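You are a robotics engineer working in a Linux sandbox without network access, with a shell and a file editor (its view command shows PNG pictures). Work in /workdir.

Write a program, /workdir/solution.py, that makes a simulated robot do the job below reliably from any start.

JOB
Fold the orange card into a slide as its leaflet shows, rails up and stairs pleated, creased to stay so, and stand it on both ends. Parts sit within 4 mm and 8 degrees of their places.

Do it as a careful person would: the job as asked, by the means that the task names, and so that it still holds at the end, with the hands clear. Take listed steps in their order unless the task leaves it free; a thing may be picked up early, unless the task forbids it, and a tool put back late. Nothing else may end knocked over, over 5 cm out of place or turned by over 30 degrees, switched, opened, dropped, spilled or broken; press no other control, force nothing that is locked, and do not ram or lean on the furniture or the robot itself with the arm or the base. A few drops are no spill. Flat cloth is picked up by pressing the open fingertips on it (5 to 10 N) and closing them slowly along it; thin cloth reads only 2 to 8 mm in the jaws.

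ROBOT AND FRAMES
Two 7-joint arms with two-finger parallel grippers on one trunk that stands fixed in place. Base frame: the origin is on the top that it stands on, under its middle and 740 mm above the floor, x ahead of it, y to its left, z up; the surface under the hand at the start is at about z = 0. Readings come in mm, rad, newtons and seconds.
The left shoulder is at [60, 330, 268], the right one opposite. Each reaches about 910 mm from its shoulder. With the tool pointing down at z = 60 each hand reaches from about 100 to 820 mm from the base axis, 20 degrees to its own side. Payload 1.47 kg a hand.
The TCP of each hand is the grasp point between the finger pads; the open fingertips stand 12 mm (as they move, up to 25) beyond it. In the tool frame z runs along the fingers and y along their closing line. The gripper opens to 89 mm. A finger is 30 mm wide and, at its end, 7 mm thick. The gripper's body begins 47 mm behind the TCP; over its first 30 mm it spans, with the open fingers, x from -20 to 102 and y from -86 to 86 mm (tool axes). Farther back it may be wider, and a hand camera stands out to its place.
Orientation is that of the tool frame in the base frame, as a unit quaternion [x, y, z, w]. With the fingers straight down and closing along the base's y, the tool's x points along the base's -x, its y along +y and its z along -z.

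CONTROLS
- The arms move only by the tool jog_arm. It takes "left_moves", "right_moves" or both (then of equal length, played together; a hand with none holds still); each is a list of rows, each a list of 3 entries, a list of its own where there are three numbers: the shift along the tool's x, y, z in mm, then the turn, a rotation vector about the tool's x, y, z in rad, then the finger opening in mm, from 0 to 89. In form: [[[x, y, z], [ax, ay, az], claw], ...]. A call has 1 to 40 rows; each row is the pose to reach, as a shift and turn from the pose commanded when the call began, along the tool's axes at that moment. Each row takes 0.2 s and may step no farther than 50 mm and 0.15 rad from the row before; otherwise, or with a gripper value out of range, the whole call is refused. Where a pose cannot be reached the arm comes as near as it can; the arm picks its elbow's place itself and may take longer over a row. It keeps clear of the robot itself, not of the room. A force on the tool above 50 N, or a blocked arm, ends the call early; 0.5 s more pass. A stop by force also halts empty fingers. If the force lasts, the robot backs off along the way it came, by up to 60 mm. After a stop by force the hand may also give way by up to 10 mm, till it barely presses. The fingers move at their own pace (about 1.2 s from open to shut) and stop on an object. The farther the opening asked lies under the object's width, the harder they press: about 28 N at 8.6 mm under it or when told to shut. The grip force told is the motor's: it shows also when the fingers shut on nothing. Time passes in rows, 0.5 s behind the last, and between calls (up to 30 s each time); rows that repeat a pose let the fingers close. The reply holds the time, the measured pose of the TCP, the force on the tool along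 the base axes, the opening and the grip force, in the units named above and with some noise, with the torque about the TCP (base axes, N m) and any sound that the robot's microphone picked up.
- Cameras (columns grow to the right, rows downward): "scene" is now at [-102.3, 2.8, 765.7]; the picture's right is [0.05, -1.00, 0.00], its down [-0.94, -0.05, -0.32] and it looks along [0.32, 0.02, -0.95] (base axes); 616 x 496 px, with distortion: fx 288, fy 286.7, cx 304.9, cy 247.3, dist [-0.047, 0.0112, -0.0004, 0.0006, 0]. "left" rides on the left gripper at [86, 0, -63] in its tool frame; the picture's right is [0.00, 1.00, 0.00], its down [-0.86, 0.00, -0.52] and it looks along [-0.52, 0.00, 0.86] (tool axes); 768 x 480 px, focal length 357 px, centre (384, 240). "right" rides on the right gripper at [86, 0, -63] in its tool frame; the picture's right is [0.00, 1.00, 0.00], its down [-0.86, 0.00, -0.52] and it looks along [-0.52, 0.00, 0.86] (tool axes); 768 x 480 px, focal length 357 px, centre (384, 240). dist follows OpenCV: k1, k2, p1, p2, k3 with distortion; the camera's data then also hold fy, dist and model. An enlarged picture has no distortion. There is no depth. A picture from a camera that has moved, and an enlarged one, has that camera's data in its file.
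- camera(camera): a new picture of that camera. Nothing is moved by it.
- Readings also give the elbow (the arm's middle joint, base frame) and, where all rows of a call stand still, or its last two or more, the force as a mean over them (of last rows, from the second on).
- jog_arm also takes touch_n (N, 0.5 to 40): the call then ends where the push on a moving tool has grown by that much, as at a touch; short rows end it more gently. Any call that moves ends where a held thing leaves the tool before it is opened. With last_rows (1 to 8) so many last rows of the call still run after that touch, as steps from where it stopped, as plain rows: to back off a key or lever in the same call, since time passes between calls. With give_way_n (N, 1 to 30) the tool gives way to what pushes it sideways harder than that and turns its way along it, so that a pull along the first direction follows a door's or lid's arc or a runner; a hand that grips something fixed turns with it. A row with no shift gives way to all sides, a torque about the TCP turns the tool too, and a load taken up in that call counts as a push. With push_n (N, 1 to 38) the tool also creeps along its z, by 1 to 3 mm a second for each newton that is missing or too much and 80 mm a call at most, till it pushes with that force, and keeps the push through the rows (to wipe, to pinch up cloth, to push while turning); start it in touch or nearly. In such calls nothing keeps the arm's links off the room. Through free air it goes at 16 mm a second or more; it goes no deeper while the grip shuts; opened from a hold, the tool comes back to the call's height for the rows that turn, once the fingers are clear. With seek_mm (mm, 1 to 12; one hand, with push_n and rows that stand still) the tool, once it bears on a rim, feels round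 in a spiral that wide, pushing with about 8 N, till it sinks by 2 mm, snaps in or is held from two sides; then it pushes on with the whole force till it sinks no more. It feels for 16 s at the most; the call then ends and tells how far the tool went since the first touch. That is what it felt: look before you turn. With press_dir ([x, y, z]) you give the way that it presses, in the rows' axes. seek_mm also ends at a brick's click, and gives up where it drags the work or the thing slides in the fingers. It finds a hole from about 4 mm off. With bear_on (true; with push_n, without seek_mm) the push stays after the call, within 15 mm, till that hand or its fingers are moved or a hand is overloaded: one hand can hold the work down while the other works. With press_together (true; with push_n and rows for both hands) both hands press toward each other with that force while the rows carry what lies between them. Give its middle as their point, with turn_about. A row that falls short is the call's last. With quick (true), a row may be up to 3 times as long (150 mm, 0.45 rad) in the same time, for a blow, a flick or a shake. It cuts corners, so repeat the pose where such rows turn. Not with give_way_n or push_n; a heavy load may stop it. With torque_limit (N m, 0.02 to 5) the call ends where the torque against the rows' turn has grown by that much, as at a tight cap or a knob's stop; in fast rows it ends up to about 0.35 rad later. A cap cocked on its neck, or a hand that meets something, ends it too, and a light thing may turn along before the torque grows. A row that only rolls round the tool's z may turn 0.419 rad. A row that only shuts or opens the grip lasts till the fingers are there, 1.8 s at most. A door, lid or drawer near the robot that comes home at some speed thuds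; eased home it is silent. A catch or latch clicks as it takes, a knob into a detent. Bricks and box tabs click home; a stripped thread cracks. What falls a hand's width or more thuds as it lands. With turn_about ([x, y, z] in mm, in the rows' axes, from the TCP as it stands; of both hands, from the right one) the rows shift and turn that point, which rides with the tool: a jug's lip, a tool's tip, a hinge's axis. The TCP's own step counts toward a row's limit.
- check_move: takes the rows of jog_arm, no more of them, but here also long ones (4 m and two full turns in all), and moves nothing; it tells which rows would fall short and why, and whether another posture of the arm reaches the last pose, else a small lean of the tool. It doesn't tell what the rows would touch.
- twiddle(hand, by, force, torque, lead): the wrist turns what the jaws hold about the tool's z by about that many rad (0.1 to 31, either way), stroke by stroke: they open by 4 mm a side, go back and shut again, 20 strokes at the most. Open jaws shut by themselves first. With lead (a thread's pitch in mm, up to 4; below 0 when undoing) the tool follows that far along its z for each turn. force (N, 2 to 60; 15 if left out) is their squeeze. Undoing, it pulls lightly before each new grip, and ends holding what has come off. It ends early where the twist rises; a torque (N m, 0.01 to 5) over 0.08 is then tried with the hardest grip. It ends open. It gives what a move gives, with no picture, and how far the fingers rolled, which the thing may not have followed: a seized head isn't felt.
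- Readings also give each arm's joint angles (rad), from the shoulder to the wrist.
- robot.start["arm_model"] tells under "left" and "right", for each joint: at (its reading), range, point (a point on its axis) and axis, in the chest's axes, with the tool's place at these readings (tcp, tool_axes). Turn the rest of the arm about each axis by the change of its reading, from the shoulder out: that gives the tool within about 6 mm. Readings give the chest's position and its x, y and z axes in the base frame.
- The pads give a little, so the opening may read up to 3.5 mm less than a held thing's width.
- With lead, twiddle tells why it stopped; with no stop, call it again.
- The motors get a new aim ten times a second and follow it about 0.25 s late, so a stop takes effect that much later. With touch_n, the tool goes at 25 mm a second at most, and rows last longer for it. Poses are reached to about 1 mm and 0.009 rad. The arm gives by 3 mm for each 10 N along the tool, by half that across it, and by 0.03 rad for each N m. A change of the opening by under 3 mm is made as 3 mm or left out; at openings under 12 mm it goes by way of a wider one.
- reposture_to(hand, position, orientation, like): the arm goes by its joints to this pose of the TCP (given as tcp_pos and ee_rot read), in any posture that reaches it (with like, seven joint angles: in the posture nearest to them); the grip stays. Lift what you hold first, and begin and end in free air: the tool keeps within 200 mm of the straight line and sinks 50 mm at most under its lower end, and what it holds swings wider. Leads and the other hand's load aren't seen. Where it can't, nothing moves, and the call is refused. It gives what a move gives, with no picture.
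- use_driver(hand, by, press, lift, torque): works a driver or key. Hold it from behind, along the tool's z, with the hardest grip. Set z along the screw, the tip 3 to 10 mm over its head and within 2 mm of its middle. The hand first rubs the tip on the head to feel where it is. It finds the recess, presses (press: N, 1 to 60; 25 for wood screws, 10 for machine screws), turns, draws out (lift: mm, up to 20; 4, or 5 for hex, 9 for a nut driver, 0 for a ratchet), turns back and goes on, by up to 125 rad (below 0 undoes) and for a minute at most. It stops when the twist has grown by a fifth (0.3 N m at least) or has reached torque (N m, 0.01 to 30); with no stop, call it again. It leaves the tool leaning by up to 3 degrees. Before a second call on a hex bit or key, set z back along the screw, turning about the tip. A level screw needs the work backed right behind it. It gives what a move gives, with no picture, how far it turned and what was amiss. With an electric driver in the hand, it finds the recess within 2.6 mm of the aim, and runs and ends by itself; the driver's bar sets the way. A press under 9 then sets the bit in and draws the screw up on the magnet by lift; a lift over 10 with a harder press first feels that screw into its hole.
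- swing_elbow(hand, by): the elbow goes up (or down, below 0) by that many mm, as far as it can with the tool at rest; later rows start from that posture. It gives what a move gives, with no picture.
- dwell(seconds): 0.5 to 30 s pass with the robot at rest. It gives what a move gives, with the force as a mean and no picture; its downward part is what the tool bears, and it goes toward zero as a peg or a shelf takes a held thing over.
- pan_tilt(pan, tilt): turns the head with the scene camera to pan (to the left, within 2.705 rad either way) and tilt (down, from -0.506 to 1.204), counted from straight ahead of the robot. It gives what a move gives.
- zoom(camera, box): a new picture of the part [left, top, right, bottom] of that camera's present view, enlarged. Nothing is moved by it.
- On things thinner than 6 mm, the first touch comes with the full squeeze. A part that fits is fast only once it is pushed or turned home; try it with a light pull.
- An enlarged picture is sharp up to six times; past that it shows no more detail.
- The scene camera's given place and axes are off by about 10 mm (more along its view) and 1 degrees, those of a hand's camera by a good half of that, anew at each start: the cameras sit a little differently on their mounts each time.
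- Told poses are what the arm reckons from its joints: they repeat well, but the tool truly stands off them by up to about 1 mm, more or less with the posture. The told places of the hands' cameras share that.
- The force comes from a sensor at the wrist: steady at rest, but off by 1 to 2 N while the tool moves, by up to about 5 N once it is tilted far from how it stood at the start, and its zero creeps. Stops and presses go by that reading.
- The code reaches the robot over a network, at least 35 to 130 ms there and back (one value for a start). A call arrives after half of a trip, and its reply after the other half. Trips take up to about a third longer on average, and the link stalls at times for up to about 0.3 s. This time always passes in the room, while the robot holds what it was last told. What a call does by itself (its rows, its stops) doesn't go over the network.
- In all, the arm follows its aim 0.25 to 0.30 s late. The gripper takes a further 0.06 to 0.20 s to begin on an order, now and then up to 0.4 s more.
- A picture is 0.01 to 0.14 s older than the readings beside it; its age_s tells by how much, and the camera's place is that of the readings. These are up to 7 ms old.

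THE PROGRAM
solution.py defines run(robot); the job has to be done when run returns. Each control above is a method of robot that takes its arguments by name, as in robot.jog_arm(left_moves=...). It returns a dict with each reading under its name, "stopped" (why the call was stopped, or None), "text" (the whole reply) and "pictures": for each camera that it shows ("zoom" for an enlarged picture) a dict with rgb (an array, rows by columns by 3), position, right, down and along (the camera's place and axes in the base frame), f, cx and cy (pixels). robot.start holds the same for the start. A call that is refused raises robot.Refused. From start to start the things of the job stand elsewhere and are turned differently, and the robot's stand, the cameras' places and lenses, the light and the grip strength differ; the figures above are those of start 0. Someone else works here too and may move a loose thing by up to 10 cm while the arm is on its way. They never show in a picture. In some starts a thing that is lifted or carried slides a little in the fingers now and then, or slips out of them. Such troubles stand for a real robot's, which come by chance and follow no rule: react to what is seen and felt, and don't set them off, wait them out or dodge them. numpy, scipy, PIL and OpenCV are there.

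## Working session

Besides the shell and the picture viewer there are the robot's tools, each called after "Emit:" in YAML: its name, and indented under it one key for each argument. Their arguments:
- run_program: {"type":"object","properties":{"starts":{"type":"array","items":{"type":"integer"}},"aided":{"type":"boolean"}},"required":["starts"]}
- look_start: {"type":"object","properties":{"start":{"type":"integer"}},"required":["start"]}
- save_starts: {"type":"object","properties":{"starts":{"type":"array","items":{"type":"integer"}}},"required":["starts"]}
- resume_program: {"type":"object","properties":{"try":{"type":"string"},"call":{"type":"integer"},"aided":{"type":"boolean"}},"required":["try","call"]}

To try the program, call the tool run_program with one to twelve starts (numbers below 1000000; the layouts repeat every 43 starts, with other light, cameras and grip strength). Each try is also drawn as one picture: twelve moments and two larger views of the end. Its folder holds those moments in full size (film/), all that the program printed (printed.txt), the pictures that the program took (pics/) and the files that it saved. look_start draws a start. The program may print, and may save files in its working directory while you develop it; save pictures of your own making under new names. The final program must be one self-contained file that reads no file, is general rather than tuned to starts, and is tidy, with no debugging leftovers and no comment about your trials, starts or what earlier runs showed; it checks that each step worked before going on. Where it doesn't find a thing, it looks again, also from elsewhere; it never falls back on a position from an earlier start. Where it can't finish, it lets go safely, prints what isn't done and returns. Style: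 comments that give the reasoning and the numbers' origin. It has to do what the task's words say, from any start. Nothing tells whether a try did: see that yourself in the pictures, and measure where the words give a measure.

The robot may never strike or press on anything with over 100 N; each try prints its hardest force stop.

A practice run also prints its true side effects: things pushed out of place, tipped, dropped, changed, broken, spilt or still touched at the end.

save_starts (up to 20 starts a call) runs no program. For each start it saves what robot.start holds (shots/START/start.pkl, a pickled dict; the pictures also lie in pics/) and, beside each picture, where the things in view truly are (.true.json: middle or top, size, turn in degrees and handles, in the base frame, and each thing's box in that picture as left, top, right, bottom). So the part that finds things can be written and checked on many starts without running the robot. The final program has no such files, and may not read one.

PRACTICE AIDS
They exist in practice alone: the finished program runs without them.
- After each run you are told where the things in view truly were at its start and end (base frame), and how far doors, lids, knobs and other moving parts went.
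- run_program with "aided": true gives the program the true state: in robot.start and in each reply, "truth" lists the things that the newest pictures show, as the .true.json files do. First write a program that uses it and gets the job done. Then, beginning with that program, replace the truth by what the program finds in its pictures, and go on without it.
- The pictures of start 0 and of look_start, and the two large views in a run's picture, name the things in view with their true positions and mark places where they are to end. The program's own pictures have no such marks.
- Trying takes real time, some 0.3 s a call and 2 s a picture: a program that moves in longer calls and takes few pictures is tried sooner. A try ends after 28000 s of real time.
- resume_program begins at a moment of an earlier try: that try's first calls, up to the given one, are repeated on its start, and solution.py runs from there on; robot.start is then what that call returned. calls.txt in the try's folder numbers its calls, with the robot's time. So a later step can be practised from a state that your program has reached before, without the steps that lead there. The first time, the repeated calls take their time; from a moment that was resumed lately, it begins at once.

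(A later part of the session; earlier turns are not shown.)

View /tmp/m.png

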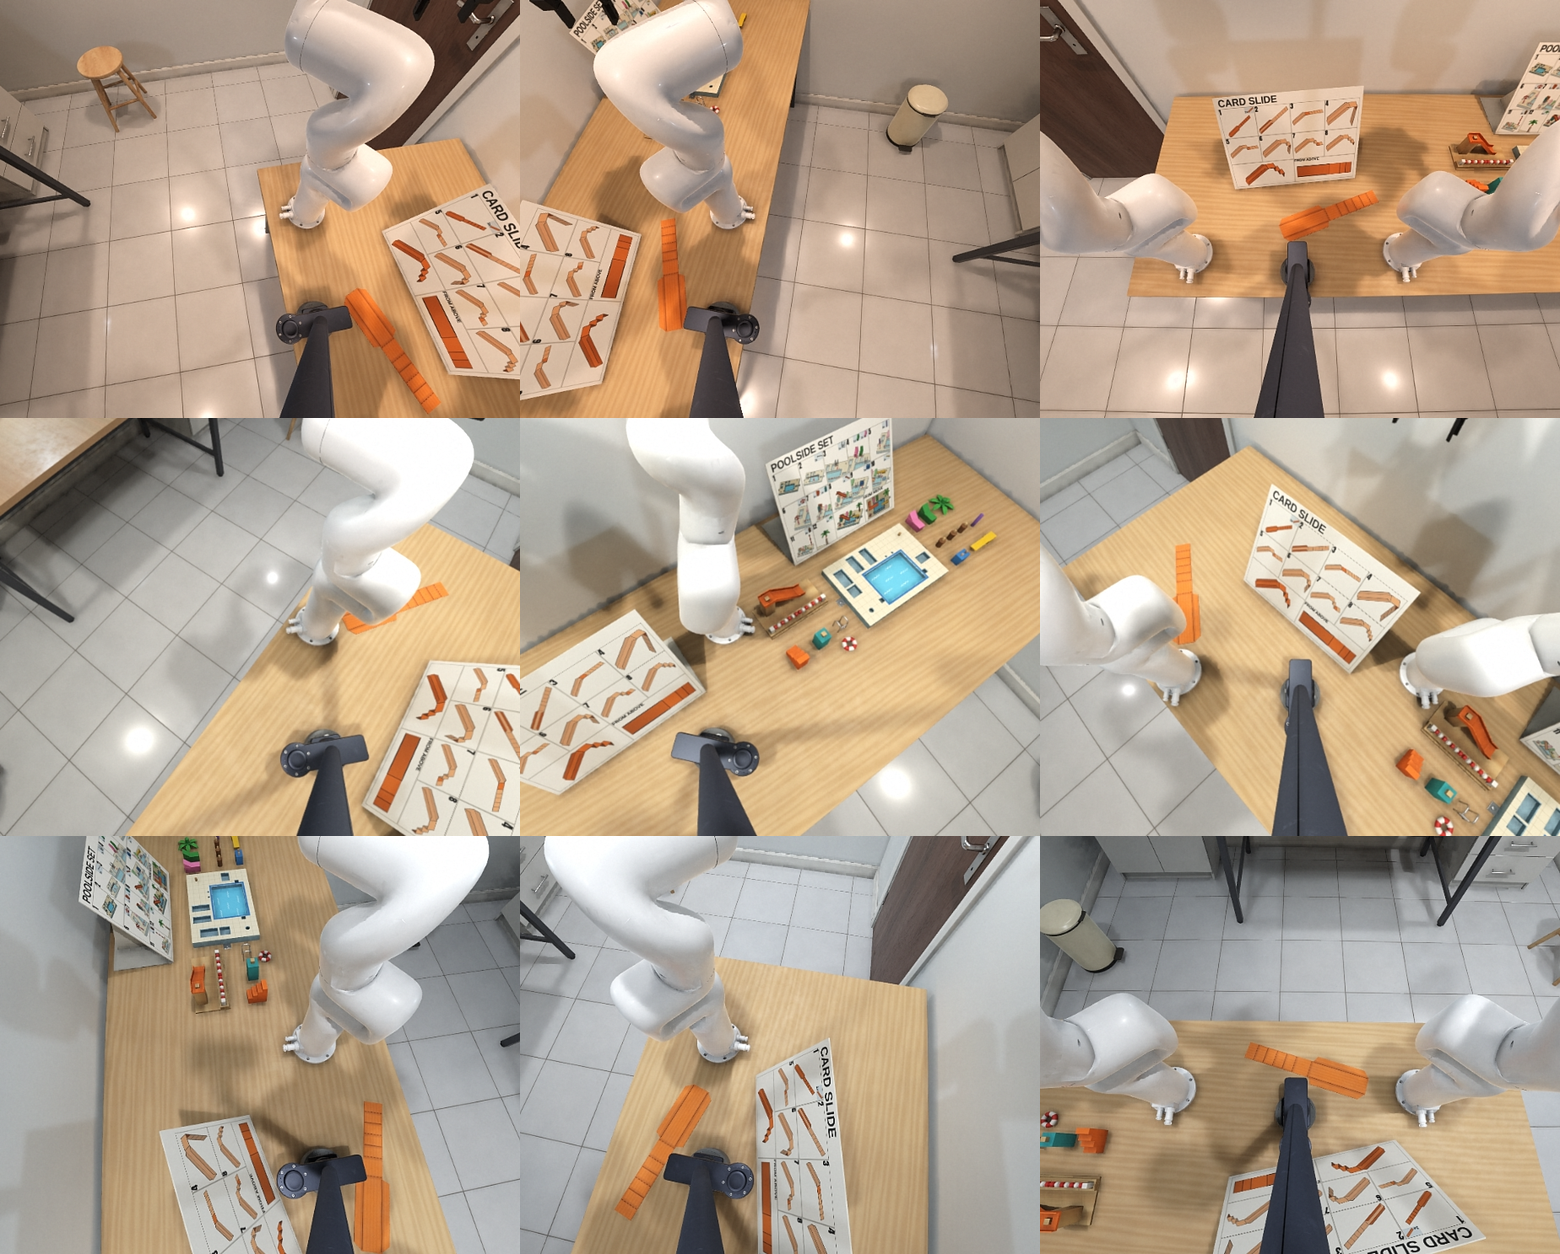

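Emit:
run_program:
  starts: [1,2,3,6,7,8,10,11,12,13,14,15]
  aided: true

```text
start 1: the program ran to its end; ended at 25 s after 18 calls; force stops 0; side effects: none; picture: runs/033_start1/film.png
truly, at the start (base frame, mm): orange card slide middle [136.0, 42.0, 1.0], turned -124.0 degrees; slide leaflet middle [429.0, -17.0, 133.0], turned -107.0 degrees; orange card slide far rail middle [163.0, 23.0, 1.0], turned to 0.0 degrees (shut 92.0, open 0.0)
truly, at the end (base frame, mm): orange card slide middle [136.0, 42.0, 1.0], turned -124.0 degrees; water chute middle [438.0, -667.0, 48.0], turned -90.0 degrees; tower staircase middle [275.0, -600.0, 35.0], turned -90.0 degrees; slide tower middle [275.0, -680.0, 41.0], turned -90.0 degrees; beaded lane line middle [375.0, -675.0, 23.0], turned -90.0 degrees
truly, parts that move: orange card slide far rail turns from 92 (shut) to 0 (open) degrees: 0 at the start, 0 to 0 on the way, 0 at the end
edge [-1.     0.017  0.   ] 84.91497364080055 783.3130327096434
clear 85.11749267578125
[-0.67  -0.3   -0.023  1.702 -0.005  1.738 -2.491] [339.5 564.7 450.8] 14.2
clear 66.85087585449219
[-0.658 -0.3   -0.03   1.7   -0.005  1.738 -2.431] [ 340.2 -563.1  451.6] 18.2

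start 2: the program ran to its end; ended at 26 s after 19 calls; force stops 0; side effects: none; picture: runs/033_start2/film.png
truly, at the start (base frame, mm): orange card slide middle [139.0, -27.0, 1.0], turned -73.0 degrees; slide leaflet middle [375.0, 1.0, 133.0], turned -107.0 degrees; orange card slide bottom riser middle [212.0, -266.0, 1.0], turned to -0.0 degrees (shut -94.0, open 0.0); orange card slide lower tread middle [204.0, -240.0, 1.0], turned to -0.0 degrees (shut 94.0, open 0.0); orange card slide middle riser middle [196.0, -213.0, 1.0], turned to -0.0 degrees (shut -94.0, open 0.0); orange card slide far rail middle [170.0, -19.0, 1.0], turned to 0.0 degrees (shut 92.0, open 0.0); orange card slide upper tread middle [188.0, -186.0, 1.0], turned to -0.0 degrees (shut 94.0, open 0.0); orange card slide top riser middle [179.0, -159.0, 1.0], turned to -0.0 degrees (shut -94.0, open 0.0); orange card slide platform middle [169.0, -125.0, 1.0], turned to -0.0 degrees (shut -42.0, open 0.0); orange card slide near rail middle [108.0, -38.0, 1.0], turned to 0.0 degrees (shut 92.0, open 0.0)
truly, at the end (base frame, mm): orange card slide middle [139.0, -27.0, 1.0], turned -73.0 degrees; water chute middle [438.0, -667.0, 48.0], turned -90.0 degrees; tower staircase middle [275.0, -600.0, 35.0], turned -90.0 degrees; slide tower middle [275.0, -680.0, 41.0], turned -90.0 degrees; beaded lane line middle [375.0, -675.0, 23.0], turned -90.0 degrees
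truly, parts that move: orange card slide bottom riser turns from -94 (shut) to 0 (open) degrees: -0 at the start, -0 to -0 on the way, -0 at the end; orange card slide lower tread turns from 94 (shut) to 0 (open) degrees: -0 at the start, -0 to -0 on the way, -0 at the end; orange card slide middle riser turns from -94 (shut) to 0 (open) degrees: -0 at the start, -0 to -0 on the way, -0 at the end; orange card slide far rail turns from 92 (shut) to 0 (open) degrees: 0 at the start, 0 to 0 on the way, 0 at the end; orange card slide upper tread turns from 94 (shut) to 0 (open) degrees: -0 at the start, -0 to -0 on the way, -0 at the end; orange card slide top riser turns from -94 (shut) to 0 (open) degrees: -0 at the start, -0 to -0 on the way, -0 at the end; orange card slide platform turns from -42 (shut) to 0 (open) degrees: -0 at the start, -0 to -0 on the way, -0 at the end; orange card slide near rail turns from 92 (shut) to 0 (open) degrees: 0 at the start, 0 to 0 on the way, 0 at the end
edge [-1.    0.01  0.  ] 85.31527988029379 733.0694322369332
clear 66.6181640625
[-0.651 -0.302 -0.037  1.703 -0.012  1.737 -2.433] [339.1 564.4 451.1] 14.2
clear 57.698890686035156
[-0.658 -0.293 -0.031  1.693 -0.007  1.745 -2.442] [ 339.9 -564.9  451.4] 18.8

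start 3: the program ran to its end; ended at 26 s after 19 calls; force stops 0; side effects: none; picture: runs/033_start3/film.png
truly, at the start (base frame, mm): orange card slide middle [144.0, -26.0, 1.0], turned -92.0 degrees; slide leaflet middle [467.0, -60.0, 133.0], turned -82.0 degrees; orange card slide far rail middle [177.0, -28.0, 1.0], turned to 0.0 degrees (shut 92.0, open 0.0); orange card slide lower tread middle [136.0, -248.0, 1.0], turned to -0.0 degrees (shut 94.0, open 0.0); orange card slide bottom riser middle [135.0, -276.0, 1.0], turned to -0.0 degrees (shut -94.0, open 0.0); orange card slide middle riser middle [137.0, -220.0, 1.0], turned to -0.0 degrees (shut -94.0, open 0.0); orange card slide upper tread middle [138.0, -192.0, 1.0], turned to -0.0 degrees (shut 94.0, open 0.0); orange card slide near rail middle [112.0, -26.0, 1.0], turned to 0.0 degrees (shut 92.0, open 0.0); orange card slide top riser middle [139.0, -164.0, 1.0], turned to -0.0 degrees (shut -94.0, open 0.0); orange card slide platform middle [141.0, -128.0, 1.0], turned to -0.0 degrees (shut -42.0, open 0.0)
truly, at the end (base frame, mm): orange card slide middle [144.0, -26.0, 1.0], turned -92.0 degrees; water chute middle [438.0, -667.0, 48.0], turned -90.0 degrees; tower staircase middle [275.0, -600.0, 35.0], turned -90.0 degrees; slide tower middle [275.0, -680.0, 41.0], turned -90.0 degrees; beaded lane line middle [375.0, -675.0, 23.0], turned -90.0 degrees
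truly, parts that move: orange card slide far rail turns from 92 (shut) to 0 (open) degrees: 0 at the start, 0 to 0 on the way, 0 at the end; orange card slide lower tread turns from 94 (shut) to 0 (open) degrees: -0 at the start, -0 to -0 on the way, -0 at the end; orange card slide bottom riser turns from -94 (shut) to 0 (open) degrees: -0 at the start, -0 to -0 on the way, -0 at the end; orange card slide middle riser turns from -94 (shut) to 0 (open) degrees: -0 at the start, -0 to -0 on the way, -0 at the end; orange card slide upper tread turns from 94 (shut) to 0 (open) degrees: -0 at the start, -0 to -0 on the way, -0 at the end; orange card slide near rail turns from 92 (shut) to 0 (open) degrees: 0 at the start, 0 to 0 on the way, 0 at the end; orange card slide top riser turns from -94 (shut) to 0 (open) degrees: -0 at the start, -0 to -0 on the way, -0 at the end; orange card slide platform turns from -42 (shut) to 0 (open) degrees: -0 at the start, -0 to -0 on the way, -0 at the end
edge [-1.     0.021  0.   ] 78.20498737936755 715.5114085051426
clear 66.6060791015625
[-0.663 -0.304 -0.028  1.703 -0.005  1.74  -2.471] [338.6 563.4 451.5] 14.4
clear 48.041114807128906
[-0.661 -0.3   -0.03   1.7   -0.007  1.742 -2.419] [ 339.1 -564.2  451.4] 19.0

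start 6: the program ran to its end; ended at 23 s after 17 calls; force stops 0; side effects: none; picture: runs/033_start6/film.png
truly, at the start (base frame, mm): orange card slide middle [146.0, 121.0, 1.0], turned -115.0 degrees; slide leaflet middle [463.0, -61.0, 133.0], turned -93.0 degrees; orange card slide far rail middle [175.0, 106.0, 1.0], turned to 0.0 degrees (shut 92.0, open 0.0); orange card slide near rail middle [116.0, 134.0, 1.0], turned to 0.0 degrees (shut 92.0, open 0.0); orange card slide platform middle [102.0, 28.0, 1.0], turned to -0.0 degrees (shut -42.0, open 0.0); orange card slide top riser middle [86.0, -4.0, 1.0], turned to -0.0 degrees (shut -94.0, open 0.0)
truly, at the end (base frame, mm): orange card slide middle [146.0, 121.0, 1.0], turned -115.0 degrees; water chute middle [438.0, -567.0, 48.0], turned -90.0 degrees; slide tower middle [275.0, -580.0, 41.0], turned -90.0 degrees; beaded lane line middle [375.0, -575.0, 23.0], turned -90.0 degrees; tower staircase middle [275.0, -500.0, 35.0], turned -90.0 degrees; wire ladder middle [283.0, -655.0, 24.0], turned -90.0 degrees; wooden parts holder middle [410.0, -575.0, 44.0], turned -90.0 degrees
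truly, parts that move: orange card slide far rail turns from 92 (shut) to 0 (open) degrees: 0 at the start, 0 to 0 on the way, 0 at the end; orange card slide near rail turns from 92 (shut) to 0 (open) degrees: 0 at the start, 0 to 0 on the way, 0 at the end; orange card slide platform turns from -42 (shut) to 0 (open) degrees: -0 at the start, -0 to -0 on the way, -0 at the end; orange card slide top riser turns from -94 (shut) to 0 (open) degrees: -0 at the start, -0 to -0 on the way, -0 at the end
edge [-1.     0.031  0.   ] 78.45280839350838 737.2121976265411
clear 66.06359100341797
[-0.691 -0.3   -0.009  1.698  0.003  1.74   2.498] [338.9 564.3 451.6] 11.9
clear 67.4892578125
[-0.653 -0.302 -0.035  1.7   -0.01   1.74  -2.33 ] [ 338.7 -564.4  451.8] 15.6

start 7: the program ran to its end; ended at 25 s after 19 calls; force stops 0; side effects: none; picture: runs/033_start7/film.png
truly, at the start (base frame, mm): orange card slide middle [124.0, 27.0, 1.0], turned -117.0 degrees; slide leaflet middle [366.0, -76.0, 133.0], turned -80.0 degrees; orange card slide far rail middle [153.0, 12.0, 1.0], turned to 0.0 degrees (shut 92.0, open 0.0); orange card slide platform middle [78.0, -64.0, 1.0], turned to -0.0 degrees (shut -42.0, open 0.0)
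truly, at the end (base frame, mm): orange card slide middle [124.0, 27.0, 1.0], turned -117.0 degrees; water chute middle [438.0, -567.0, 48.0], turned -90.0 degrees; slide tower middle [275.0, -580.0, 41.0], turned -90.0 degrees; beaded lane line middle [375.0, -575.0, 23.0], turned -90.0 degrees; tower staircase middle [275.0, -500.0, 35.0], turned -90.0 degrees; wire ladder middle [283.0, -655.0, 24.0], turned -90.0 degrees; wooden parts holder middle [410.0, -575.0, 44.0], turned -90.0 degrees
truly, parts that move: orange card slide far rail turns from 92 (shut) to 0 (open) degrees: 0 at the start, 0 to 0 on the way, 0 at the end; orange card slide platform turns from -42 (shut) to 0 (open) degrees: -0 at the start, -0 to -0 on the way, -0 at the end
edge [-0.999  0.035  0.   ] 77.15930642532757 747.8490084667661
clear 38.09496307373047
[-0.654 -0.297 -0.03   1.695 -0.012  1.744 -2.375] [339.7 564.4 451.6] 14.4
clear 66.87606048583984
[-0.663 -0.298 -0.026  1.696 -0.009  1.744 -2.475] [ 339.  -564.3  452.1] 17.8

start 8: the program ran to its end; ended at 23 s after 17 calls; force stops 0; side effects: none; picture: runs/033_start8/film.png
truly, at the start (base frame, mm): orange card slide middle [109.0, 43.0, 1.0], turned -104.0 degrees; slide leaflet middle [348.0, -21.0, 133.0], turned -103.0 degrees; orange card slide far rail middle [141.0, 35.0, 1.0], turned to 0.0 degrees (shut 92.0, open 0.0)
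truly, at the end (base frame, mm): orange card slide middle [109.0, 43.0, 1.0], turned -104.0 degrees; water chute middle [388.0, -617.0, 48.0], turned -90.0 degrees; beaded lane line middle [325.0, -625.0, 23.0], turned -90.0 degrees; slide tower middle [225.0, -630.0, 41.0], turned -90.0 degrees; wooden parts holder middle [360.0, -625.0, 44.0], turned -90.0 degrees; tower staircase middle [225.0, -550.0, 35.0], turned -90.0 degrees
truly, parts that move: orange card slide far rail turns from 92 (shut) to 0 (open) degrees: 0 at the start, 0 to 0 on the way, 0 at the end
edge [-1.    0.01  0.  ] 126.98769040362596 706.5584016941494
clear 59.89623260498047
[-0.693 -0.304 -0.007  1.703  0.     1.737  2.499] [338.6 564.2 451.5] 12.4
clear 66.55294799804688
[-0.663 -0.302 -0.03   1.7   -0.003  1.74  -2.45 ] [ 338.4 -564.3  451.7] 15.5

start 10: the program ran to its end; ended at 23 s after 17 calls; force stops 0; side effects: none; picture: runs/033_start10/film.png
truly, at the start (base frame, mm): orange card slide middle [120.0, -80.0, 1.0], turned -82.0 degrees; slide leaflet middle [410.0, -19.0, 133.0], turned -90.0 degrees; water chute middle [438.0, -717.0, 48.0], turned -90.0 degrees; tower staircase middle [275.0, -650.0, 35.0], turned -90.0 degrees; beaded lane line middle [375.0, -725.0, 23.0], turned -90.0 degrees; wooden parts holder middle [410.0, -725.0, 44.0], turned -90.0 degrees; slide tower middle [275.0, -730.0, 41.0], turned -90.0 degrees; orange card slide far rail middle [153.0, -77.0, 1.0], turned to 0.0 degrees (shut 92.0, open 0.0); wire ladder middle [283.0, -805.0, 24.0], turned -90.0 degrees; orange card slide platform middle [134.0, -181.0, 1.0], turned to -0.0 degrees (shut -42.0, open 0.0)
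truly, at the end (base frame, mm): orange card slide middle [120.0, -80.0, 1.0], turned -82.0 degrees; tower staircase middle [275.0, -650.0, 35.0], turned -90.0 degrees; water chute middle [438.0, -717.0, 48.0], turned -90.0 degrees
truly, parts that move: orange card slide far rail turns from 92 (shut) to 0 (open) degrees: 0 at the start, 0 to 0 on the way, 0 at the end; orange card slide platform turns from -42 (shut) to 0 (open) degrees: -0 at the start, -0 to -0 on the way, -0 at the end
edge [-1.  0.  0.] 72.00000000000001 748.0000000000001
clear 67.03536987304688
[-0.66  -0.305 -0.03   1.705 -0.007  1.735 -2.297] [338.4 563.7 451.6] 14.3
clear 66.62660217285156
[-6.930e-01 -3.040e-01 -5.000e-03  1.703e+00 -2.000e-03  1.737e+00
  2.459e+00] [ 338.7 -564.3  451.5] 15.5

start 11: the program ran to its end; ended at 29 s after 20 calls; force stops 0; side effects: none; picture: runs/033_start11/film.png
truly, at the start (base frame, mm): orange card slide middle [133.0, -7.0, 1.0], turned -70.0 degrees; slide leaflet middle [360.0, -170.0, 133.0], turned -80.0 degrees; water chute middle [438.0, -667.0, 48.0], turned -90.0 degrees; orange card slide far rail middle [164.0, 3.0, 1.0], turned to 0.0 degrees (shut 92.0, open 0.0); orange card slide bottom riser middle [218.0, -243.0, 1.0], turned to -0.0 degrees (shut -94.0, open 0.0); wooden parts holder middle [410.0, -675.0, 44.0], turned -90.0 degrees; orange card slide lower tread middle [209.0, -216.0, 1.0], turned to -0.0 degrees (shut 94.0, open 0.0); orange card slide middle riser middle [199.0, -190.0, 1.0], turned to -0.0 degrees (shut -94.0, open 0.0); tower staircase middle [275.0, -600.0, 35.0], turned -90.0 degrees; beaded lane line middle [375.0, -675.0, 23.0], turned -90.0 degrees; orange card slide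 near rail middle [103.0, -19.0, 1.0], turned to 0.0 degrees (shut 92.0, open 0.0); orange card slide upper tread middle [190.0, -164.0, 1.0], turned to -0.0 degrees (shut 94.0, open 0.0)
truly, at the end (base frame, mm): orange card slide middle [133.0, -7.0, 1.0], turned -70.0 degrees; water chute middle [438.0, -667.0, 48.0], turned -90.0 degrees; tower staircase middle [275.0, -600.0, 35.0], turned -90.0 degrees; slide tower middle [275.0, -680.0, 41.0], turned -90.0 degrees; beaded lane line middle [375.0, -675.0, 23.0], turned -90.0 degrees
truly, parts that move: orange card slide far rail turns from 92 (shut) to 0 (open) degrees: 0 at the start, 0 to 0 on the way, 0 at the end; orange card slide bottom riser turns from -94 (shut) to 0 (open) degrees: -0 at the start, -0 to -0 on the way, -0 at the end; orange card slide lower tread turns from 94 (shut) to 0 (open) degrees: -0 at the start, -0 to -0 on the way, -0 at the end; orange card slide middle riser turns from -94 (shut) to 0 (open) degrees: -0 at the start, -0 to -0 on the way, -0 at the end; orange card slide near rail turns from 92 (shut) to 0 (open) degrees: 0 at the start, 0 to 0 on the way, 0 at the end; orange card slide upper tread turns from 94 (shut) to 0 (open) degrees: -0 at the start, -0 to -0 on the way, -0 at the end
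edge [-1.    -0.021  0.   ] 74.41704777194578 814.4222929023983
clear 62.91130828857422
[-0.682 -0.298 -0.014  1.698 -0.003  1.742 -2.257] [338.6 564.6 451.3] 16.8
clear 66.78689575195312
[-0.665 -0.298 -0.026  1.696 -0.005  1.744 -2.496] [ 339.2 -563.7  451.8] 22.1

start 12: the program ran to its end; ended at 25 s after 18 calls; force stops 0; side effects: none; picture: runs/033_start12/film.png
truly, at the start (base frame, mm): orange card slide middle [134.0, -11.0, 1.0], turned -70.0 degrees; slide leaflet middle [368.0, -93.0, 133.0], turned -72.0 degrees; orange card slide lower tread middle [210.0, -220.0, 1.0], turned to -0.0 degrees (shut 94.0, open 0.0); orange card slide bottom riser middle [219.0, -246.0, 1.0], turned to -0.0 degrees (shut -94.0, open 0.0); orange card slide middle riser middle [200.0, -193.0, 1.0], turned to -0.0 degrees (shut -94.0, open 0.0); orange card slide upper tread middle [191.0, -167.0, 1.0], turned to -0.0 degrees (shut 94.0, open 0.0); orange card slide top riser middle [181.0, -141.0, 1.0], turned to -0.0 degrees (shut -94.0, open 0.0); orange card slide platform middle [169.0, -107.0, 1.0], turned to -0.0 degrees (shut -42.0, open 0.0); orange card slide far rail middle [165.0, -1.0, 1.0], turned to 0.0 degrees (shut 92.0, open 0.0); orange card slide near rail middle [104.0, -23.0, 1.0], turned to 0.0 degrees (shut 92.0, open 0.0)
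truly, at the end (base frame, mm): orange card slide middle [134.0, -11.0, 1.0], turned -70.0 degrees; water chute middle [438.0, -617.0, 48.0], turned -90.0 degrees; slide tower middle [275.0, -630.0, 41.0], turned -90.0 degrees; beaded lane line middle [375.0, -625.0, 23.0], turned -90.0 degrees; tower staircase middle [275.0, -550.0, 35.0], turned -90.0 degrees; wooden parts holder middle [410.0, -625.0, 44.0], turned -90.0 degrees
truly, parts that move: orange card slide lower tread turns from 94 (shut) to 0 (open) degrees: -0 at the start, -0 to -0 on the way, -0 at the end; orange card slide bottom riser turns from -94 (shut) to 0 (open) degrees: -0 at the start, -0 to -0 on the way, -0 at the end; orange card slide middle riser turns from -94 (shut) to 0 (open) degrees: -0 at the start, -0 to -0 on the way, -0 at the end; orange card slide upper tread turns from 94 (shut) to 0 (open) degrees: -0 at the start, -0 to -0 on the way, -0 at the end; orange card slide top riser turns from -94 (shut) to 0 (open) degrees: -0 at the start, -0 to -0 on the way, -0 at the end; orange card slide platform turns from -42 (shut) to 0 (open) degrees: -0 at the start, -0 to -0 on the way, -0 at the end; orange card slide far rail turns from 92 (shut) to 0 (open) degrees: 0 at the start, 0 to 0 on the way, 0 at the end; orange card slide near rail turns from 92 (shut) to 0 (open) degrees: 0 at the start, 0 to 0 on the way, 0 at the end
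edge [-1.    0.01  0.  ] 73.3783276976613 767.978392786002
clear 66.38059997558594
[-6.750e-01 -2.980e-01 -2.300e-02  1.696e+00 -2.000e-03  1.744e+00
 -2.501e+00] [338.5 564.9 451.7] 14.2
clear 66.77361297607422
[-0.653 -0.297 -0.035  1.695 -0.01   1.745 -2.407] [ 339.  -563.9  451.6] 17.7

start 13: the program ran to its end; ended at 24 s after 17 calls; force stops 0; side effects: none; picture: runs/033_start13/film.png
truly, at the start (base frame, mm): orange card slide middle [109.0, 47.0, 1.0], turned -106.0 degrees; slide leaflet middle [422.0, 103.0, 133.0], turned -108.0 degrees; orange card slide far rail middle [140.0, 38.0, 1.0], turned to 0.0 degrees (shut 92.0, open 0.0); orange card slide near rail middle [78.0, 55.0, 1.0], turned to 0.0 degrees (shut 92.0, open 0.0); orange card slide platform middle [82.0, -51.0, 1.0], turned to -0.0 degrees (shut -42.0, open 0.0); orange card slide top riser middle [72.0, -86.0, 1.0], turned to -0.0 degrees (shut -94.0, open 0.0); orange card slide upper tread middle [64.0, -113.0, 1.0], turned to -0.0 degrees (shut 94.0, open 0.0)
truly, at the end (base frame, mm): orange card slide middle [109.0, 47.0, 1.0], turned -106.0 degrees; water chute middle [388.0, -617.0, 48.0], turned -90.0 degrees; beaded lane line middle [325.0, -625.0, 23.0], turned -90.0 degrees; slide tower middle [225.0, -630.0, 41.0], turned -90.0 degrees; wooden parts holder middle [360.0, -625.0, 44.0], turned -90.0 degrees; tower staircase middle [225.0, -550.0, 35.0], turned -90.0 degrees
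truly, parts that move: orange card slide far rail turns from 92 (shut) to 0 (open) degrees: 0 at the start, 0 to 0 on the way, 0 at the end; orange card slide near rail turns from 92 (shut) to 0 (open) degrees: 0 at the start, 0 to 0 on the way, 0 at the end; orange card slide platform turns from -42 (shut) to 0 (open) degrees: -0 at the start, -0 to -0 on the way, -0 at the end; orange card slide top riser turns from -94 (shut) to 0 (open) degrees: -0 at the start, -0 to -0 on the way, -0 at the end; orange card slide upper tread turns from 94 (shut) to 0 (open) degrees: -0 at the start, -0 to -0 on the way, -0 at the end
edge [-1.    -0.003  0.   ] 123.11292998131451 671.5072147479038
clear 66.9476089477539
[-7.030e-01 -3.040e-01  2.000e-03  1.702e+00  3.000e-03  1.737e+00
  2.499e+00] [338.8 564.6 451.9] 12.6
clear 67.03352355957031
[-0.649 -0.297 -0.038  1.695 -0.01   1.745 -2.33 ] [ 339.1 -564.5  451.5] 16.2

start 14: the program ran to its end; ended at 25 s after 18 calls; force stops 0; side effects: none; picture: runs/033_start14/film.png
truly, at the start (base frame, mm): orange card slide middle [158.0, -15.0, 1.0], turned 104.0 degrees; slide leaflet middle [446.0, -10.0, 133.0], turned -83.0 degrees; orange card slide near rail middle [189.0, -7.0, 1.0], turned to 0.0 degrees (shut 92.0, open 0.0); orange card slide platform middle [133.0, 84.0, 1.0], turned to -0.0 degrees (shut -42.0, open 0.0); orange card slide top riser middle [125.0, 119.0, 1.0], turned to -0.0 degrees (shut -94.0, open 0.0); orange card slide upper tread middle [118.0, 146.0, 1.0], turned to -0.0 degrees (shut 94.0, open 0.0); orange card slide far rail middle [126.0, -22.0, 1.0], turned to 0.0 degrees (shut 92.0, open 0.0); orange card slide middle riser middle [112.0, 173.0, 1.0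], turned to -0.0 degrees (shut -94.0, open 0.0); orange card slide lower tread middle [105.0, 200.0, 1.0], turned to -0.0 degrees (shut 94.0, open 0.0); orange card slide bottom riser middle [98.0, 228.0, 1.0], turned to -0.0 degrees (shut -94.0, open 0.0)
truly, at the end (base frame, mm): orange card slide middle [158.0, -15.0, 1.0], turned 104.0 degrees; water chute middle [438.0, -617.0, 48.0], turned -90.0 degrees; slide tower middle [275.0, -630.0, 41.0], turned -90.0 degrees; beaded lane line middle [375.0, -625.0, 23.0], turned -90.0 degrees; tower staircase middle [275.0, -550.0, 35.0], turned -90.0 degrees; wooden parts holder middle [410.0, -625.0, 44.0], turned -90.0 degrees
truly, parts that move: orange card slide near rail turns from 92 (shut) to 0 (open) degrees: 0 at the start, 0 to 0 on the way, 0 at the end; orange card slide platform turns from -42 (shut) to 0 (open) degrees: -0 at the start, -0 to -0 on the way, -0 at the end; orange card slide top riser turns from -94 (shut) to 0 (open) degrees: -0 at the start, -0 to -0 on the way, -0 at the end; orange card slide upper tread turns from 94 (shut) to 0 (open) degrees: -0 at the start, -0 to -0 on the way, -0 at the end; orange card slide far rail turns from 92 (shut) to 0 (open) degrees: 0 at the start, 0 to 0 on the way, 0 at the end; orange card slide middle riser turns from -94 (shut) to 0 (open) degrees: -0 at the start, -0 to -0 on the way, -0 at the end; orange card slide lower tread turns from 94 (shut) to 0 (open) degrees: -0 at the start, -0 to -0 on the way, -0 at the end; orange card slide bottom riser turns from -94 (shut) to 0 (open) degrees: -0 at the start, -0 to -0 on the way, -0 at the end
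edge [-1.  0.  0.] 84.00000000000001 795.9999999999999
clear 66.72171783447266
[-0.667 -0.3   -0.021  1.702 -0.009  1.738 -2.456] [339.7 563.4 450.5] 14.3
clear 65.42701721191406
[-0.667 -0.302 -0.024  1.702 -0.007  1.738 -2.407] [ 338.8 -564.   451.4] 17.8

start 15: the program ran to its end; ended at 21 s after 17 calls; force stops 0; side effects: none; picture: runs/033_start15/film.png
truly, at the start (base frame, mm): orange card slide middle [110.0, 168.0, 1.0], turned 59.0 degrees; slide leaflet middle [441.0, 122.0, 133.0], turned -79.0 degrees; orange card slide middle riser middle [210.0, 335.0, 1.0], turned to -0.0 degrees (shut -94.0, open 0.0); orange card slide upper tread middle [195.0, 311.0, 1.0], turned to -0.0 degrees (shut 94.0, open 0.0); orange card slide top riser middle [181.0, 287.0, 1.0], turned to -0.0 degrees (shut -94.0, open 0.0); orange card slide near rail middle [139.0, 152.0, 1.0], turned to 0.0 degrees (shut 92.0, open 0.0)
truly, at the end (base frame, mm): orange card slide middle [110.0, 168.0, 1.0], turned 59.0 degrees; water chute middle [438.0, -567.0, 48.0], turned -90.0 degrees; slide tower middle [275.0, -580.0, 41.0], turned -90.0 degrees; beaded lane line middle [375.0, -575.0, 23.0], turned -90.0 degrees; tower staircase middle [275.0, -500.0, 35.0], turned -90.0 degrees; wire ladder middle [283.0, -655.0, 24.0], turned -90.0 degrees; wooden parts holder middle [410.0, -575.0, 44.0], turned -90.0 degrees
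truly, parts that move: orange card slide middle riser turns from -94 (shut) to 0 (open) degrees: -0 at the start, -0 to -0 on the way, -0 at the end; orange card slide upper tread turns from 94 (shut) to 0 (open) degrees: -0 at the start, -0 to -0 on the way, -0 at the end; orange card slide top riser turns from -94 (shut) to 0 (open) degrees: -0 at the start, -0 to -0 on the way, -0 at the end; orange card slide near rail turns from 92 (shut) to 0 (open) degrees: 0 at the start, 0 to 0 on the way, 0 at the end; orange card slide lower tread turns from 94 (shut) to 0 (open) degrees: -0 at the start, -0 to -0 on the way, -0 at the end
edge [-1.  0.  0.] 80.00000000000007 724.0000000000001
clear 66.83324432373047
[-7.000e-01 -2.980e-01 -2.000e-03  1.696e+00  3.000e-03  1.742e+00
  2.491e+00] [338.8 564.6 451.8] 11.0
clear 65.67456817626953
[-0.668 -0.304 -0.026  1.705 -0.005  1.738 -2.286] [ 337.9 -564.3  451.1] 14.4
```

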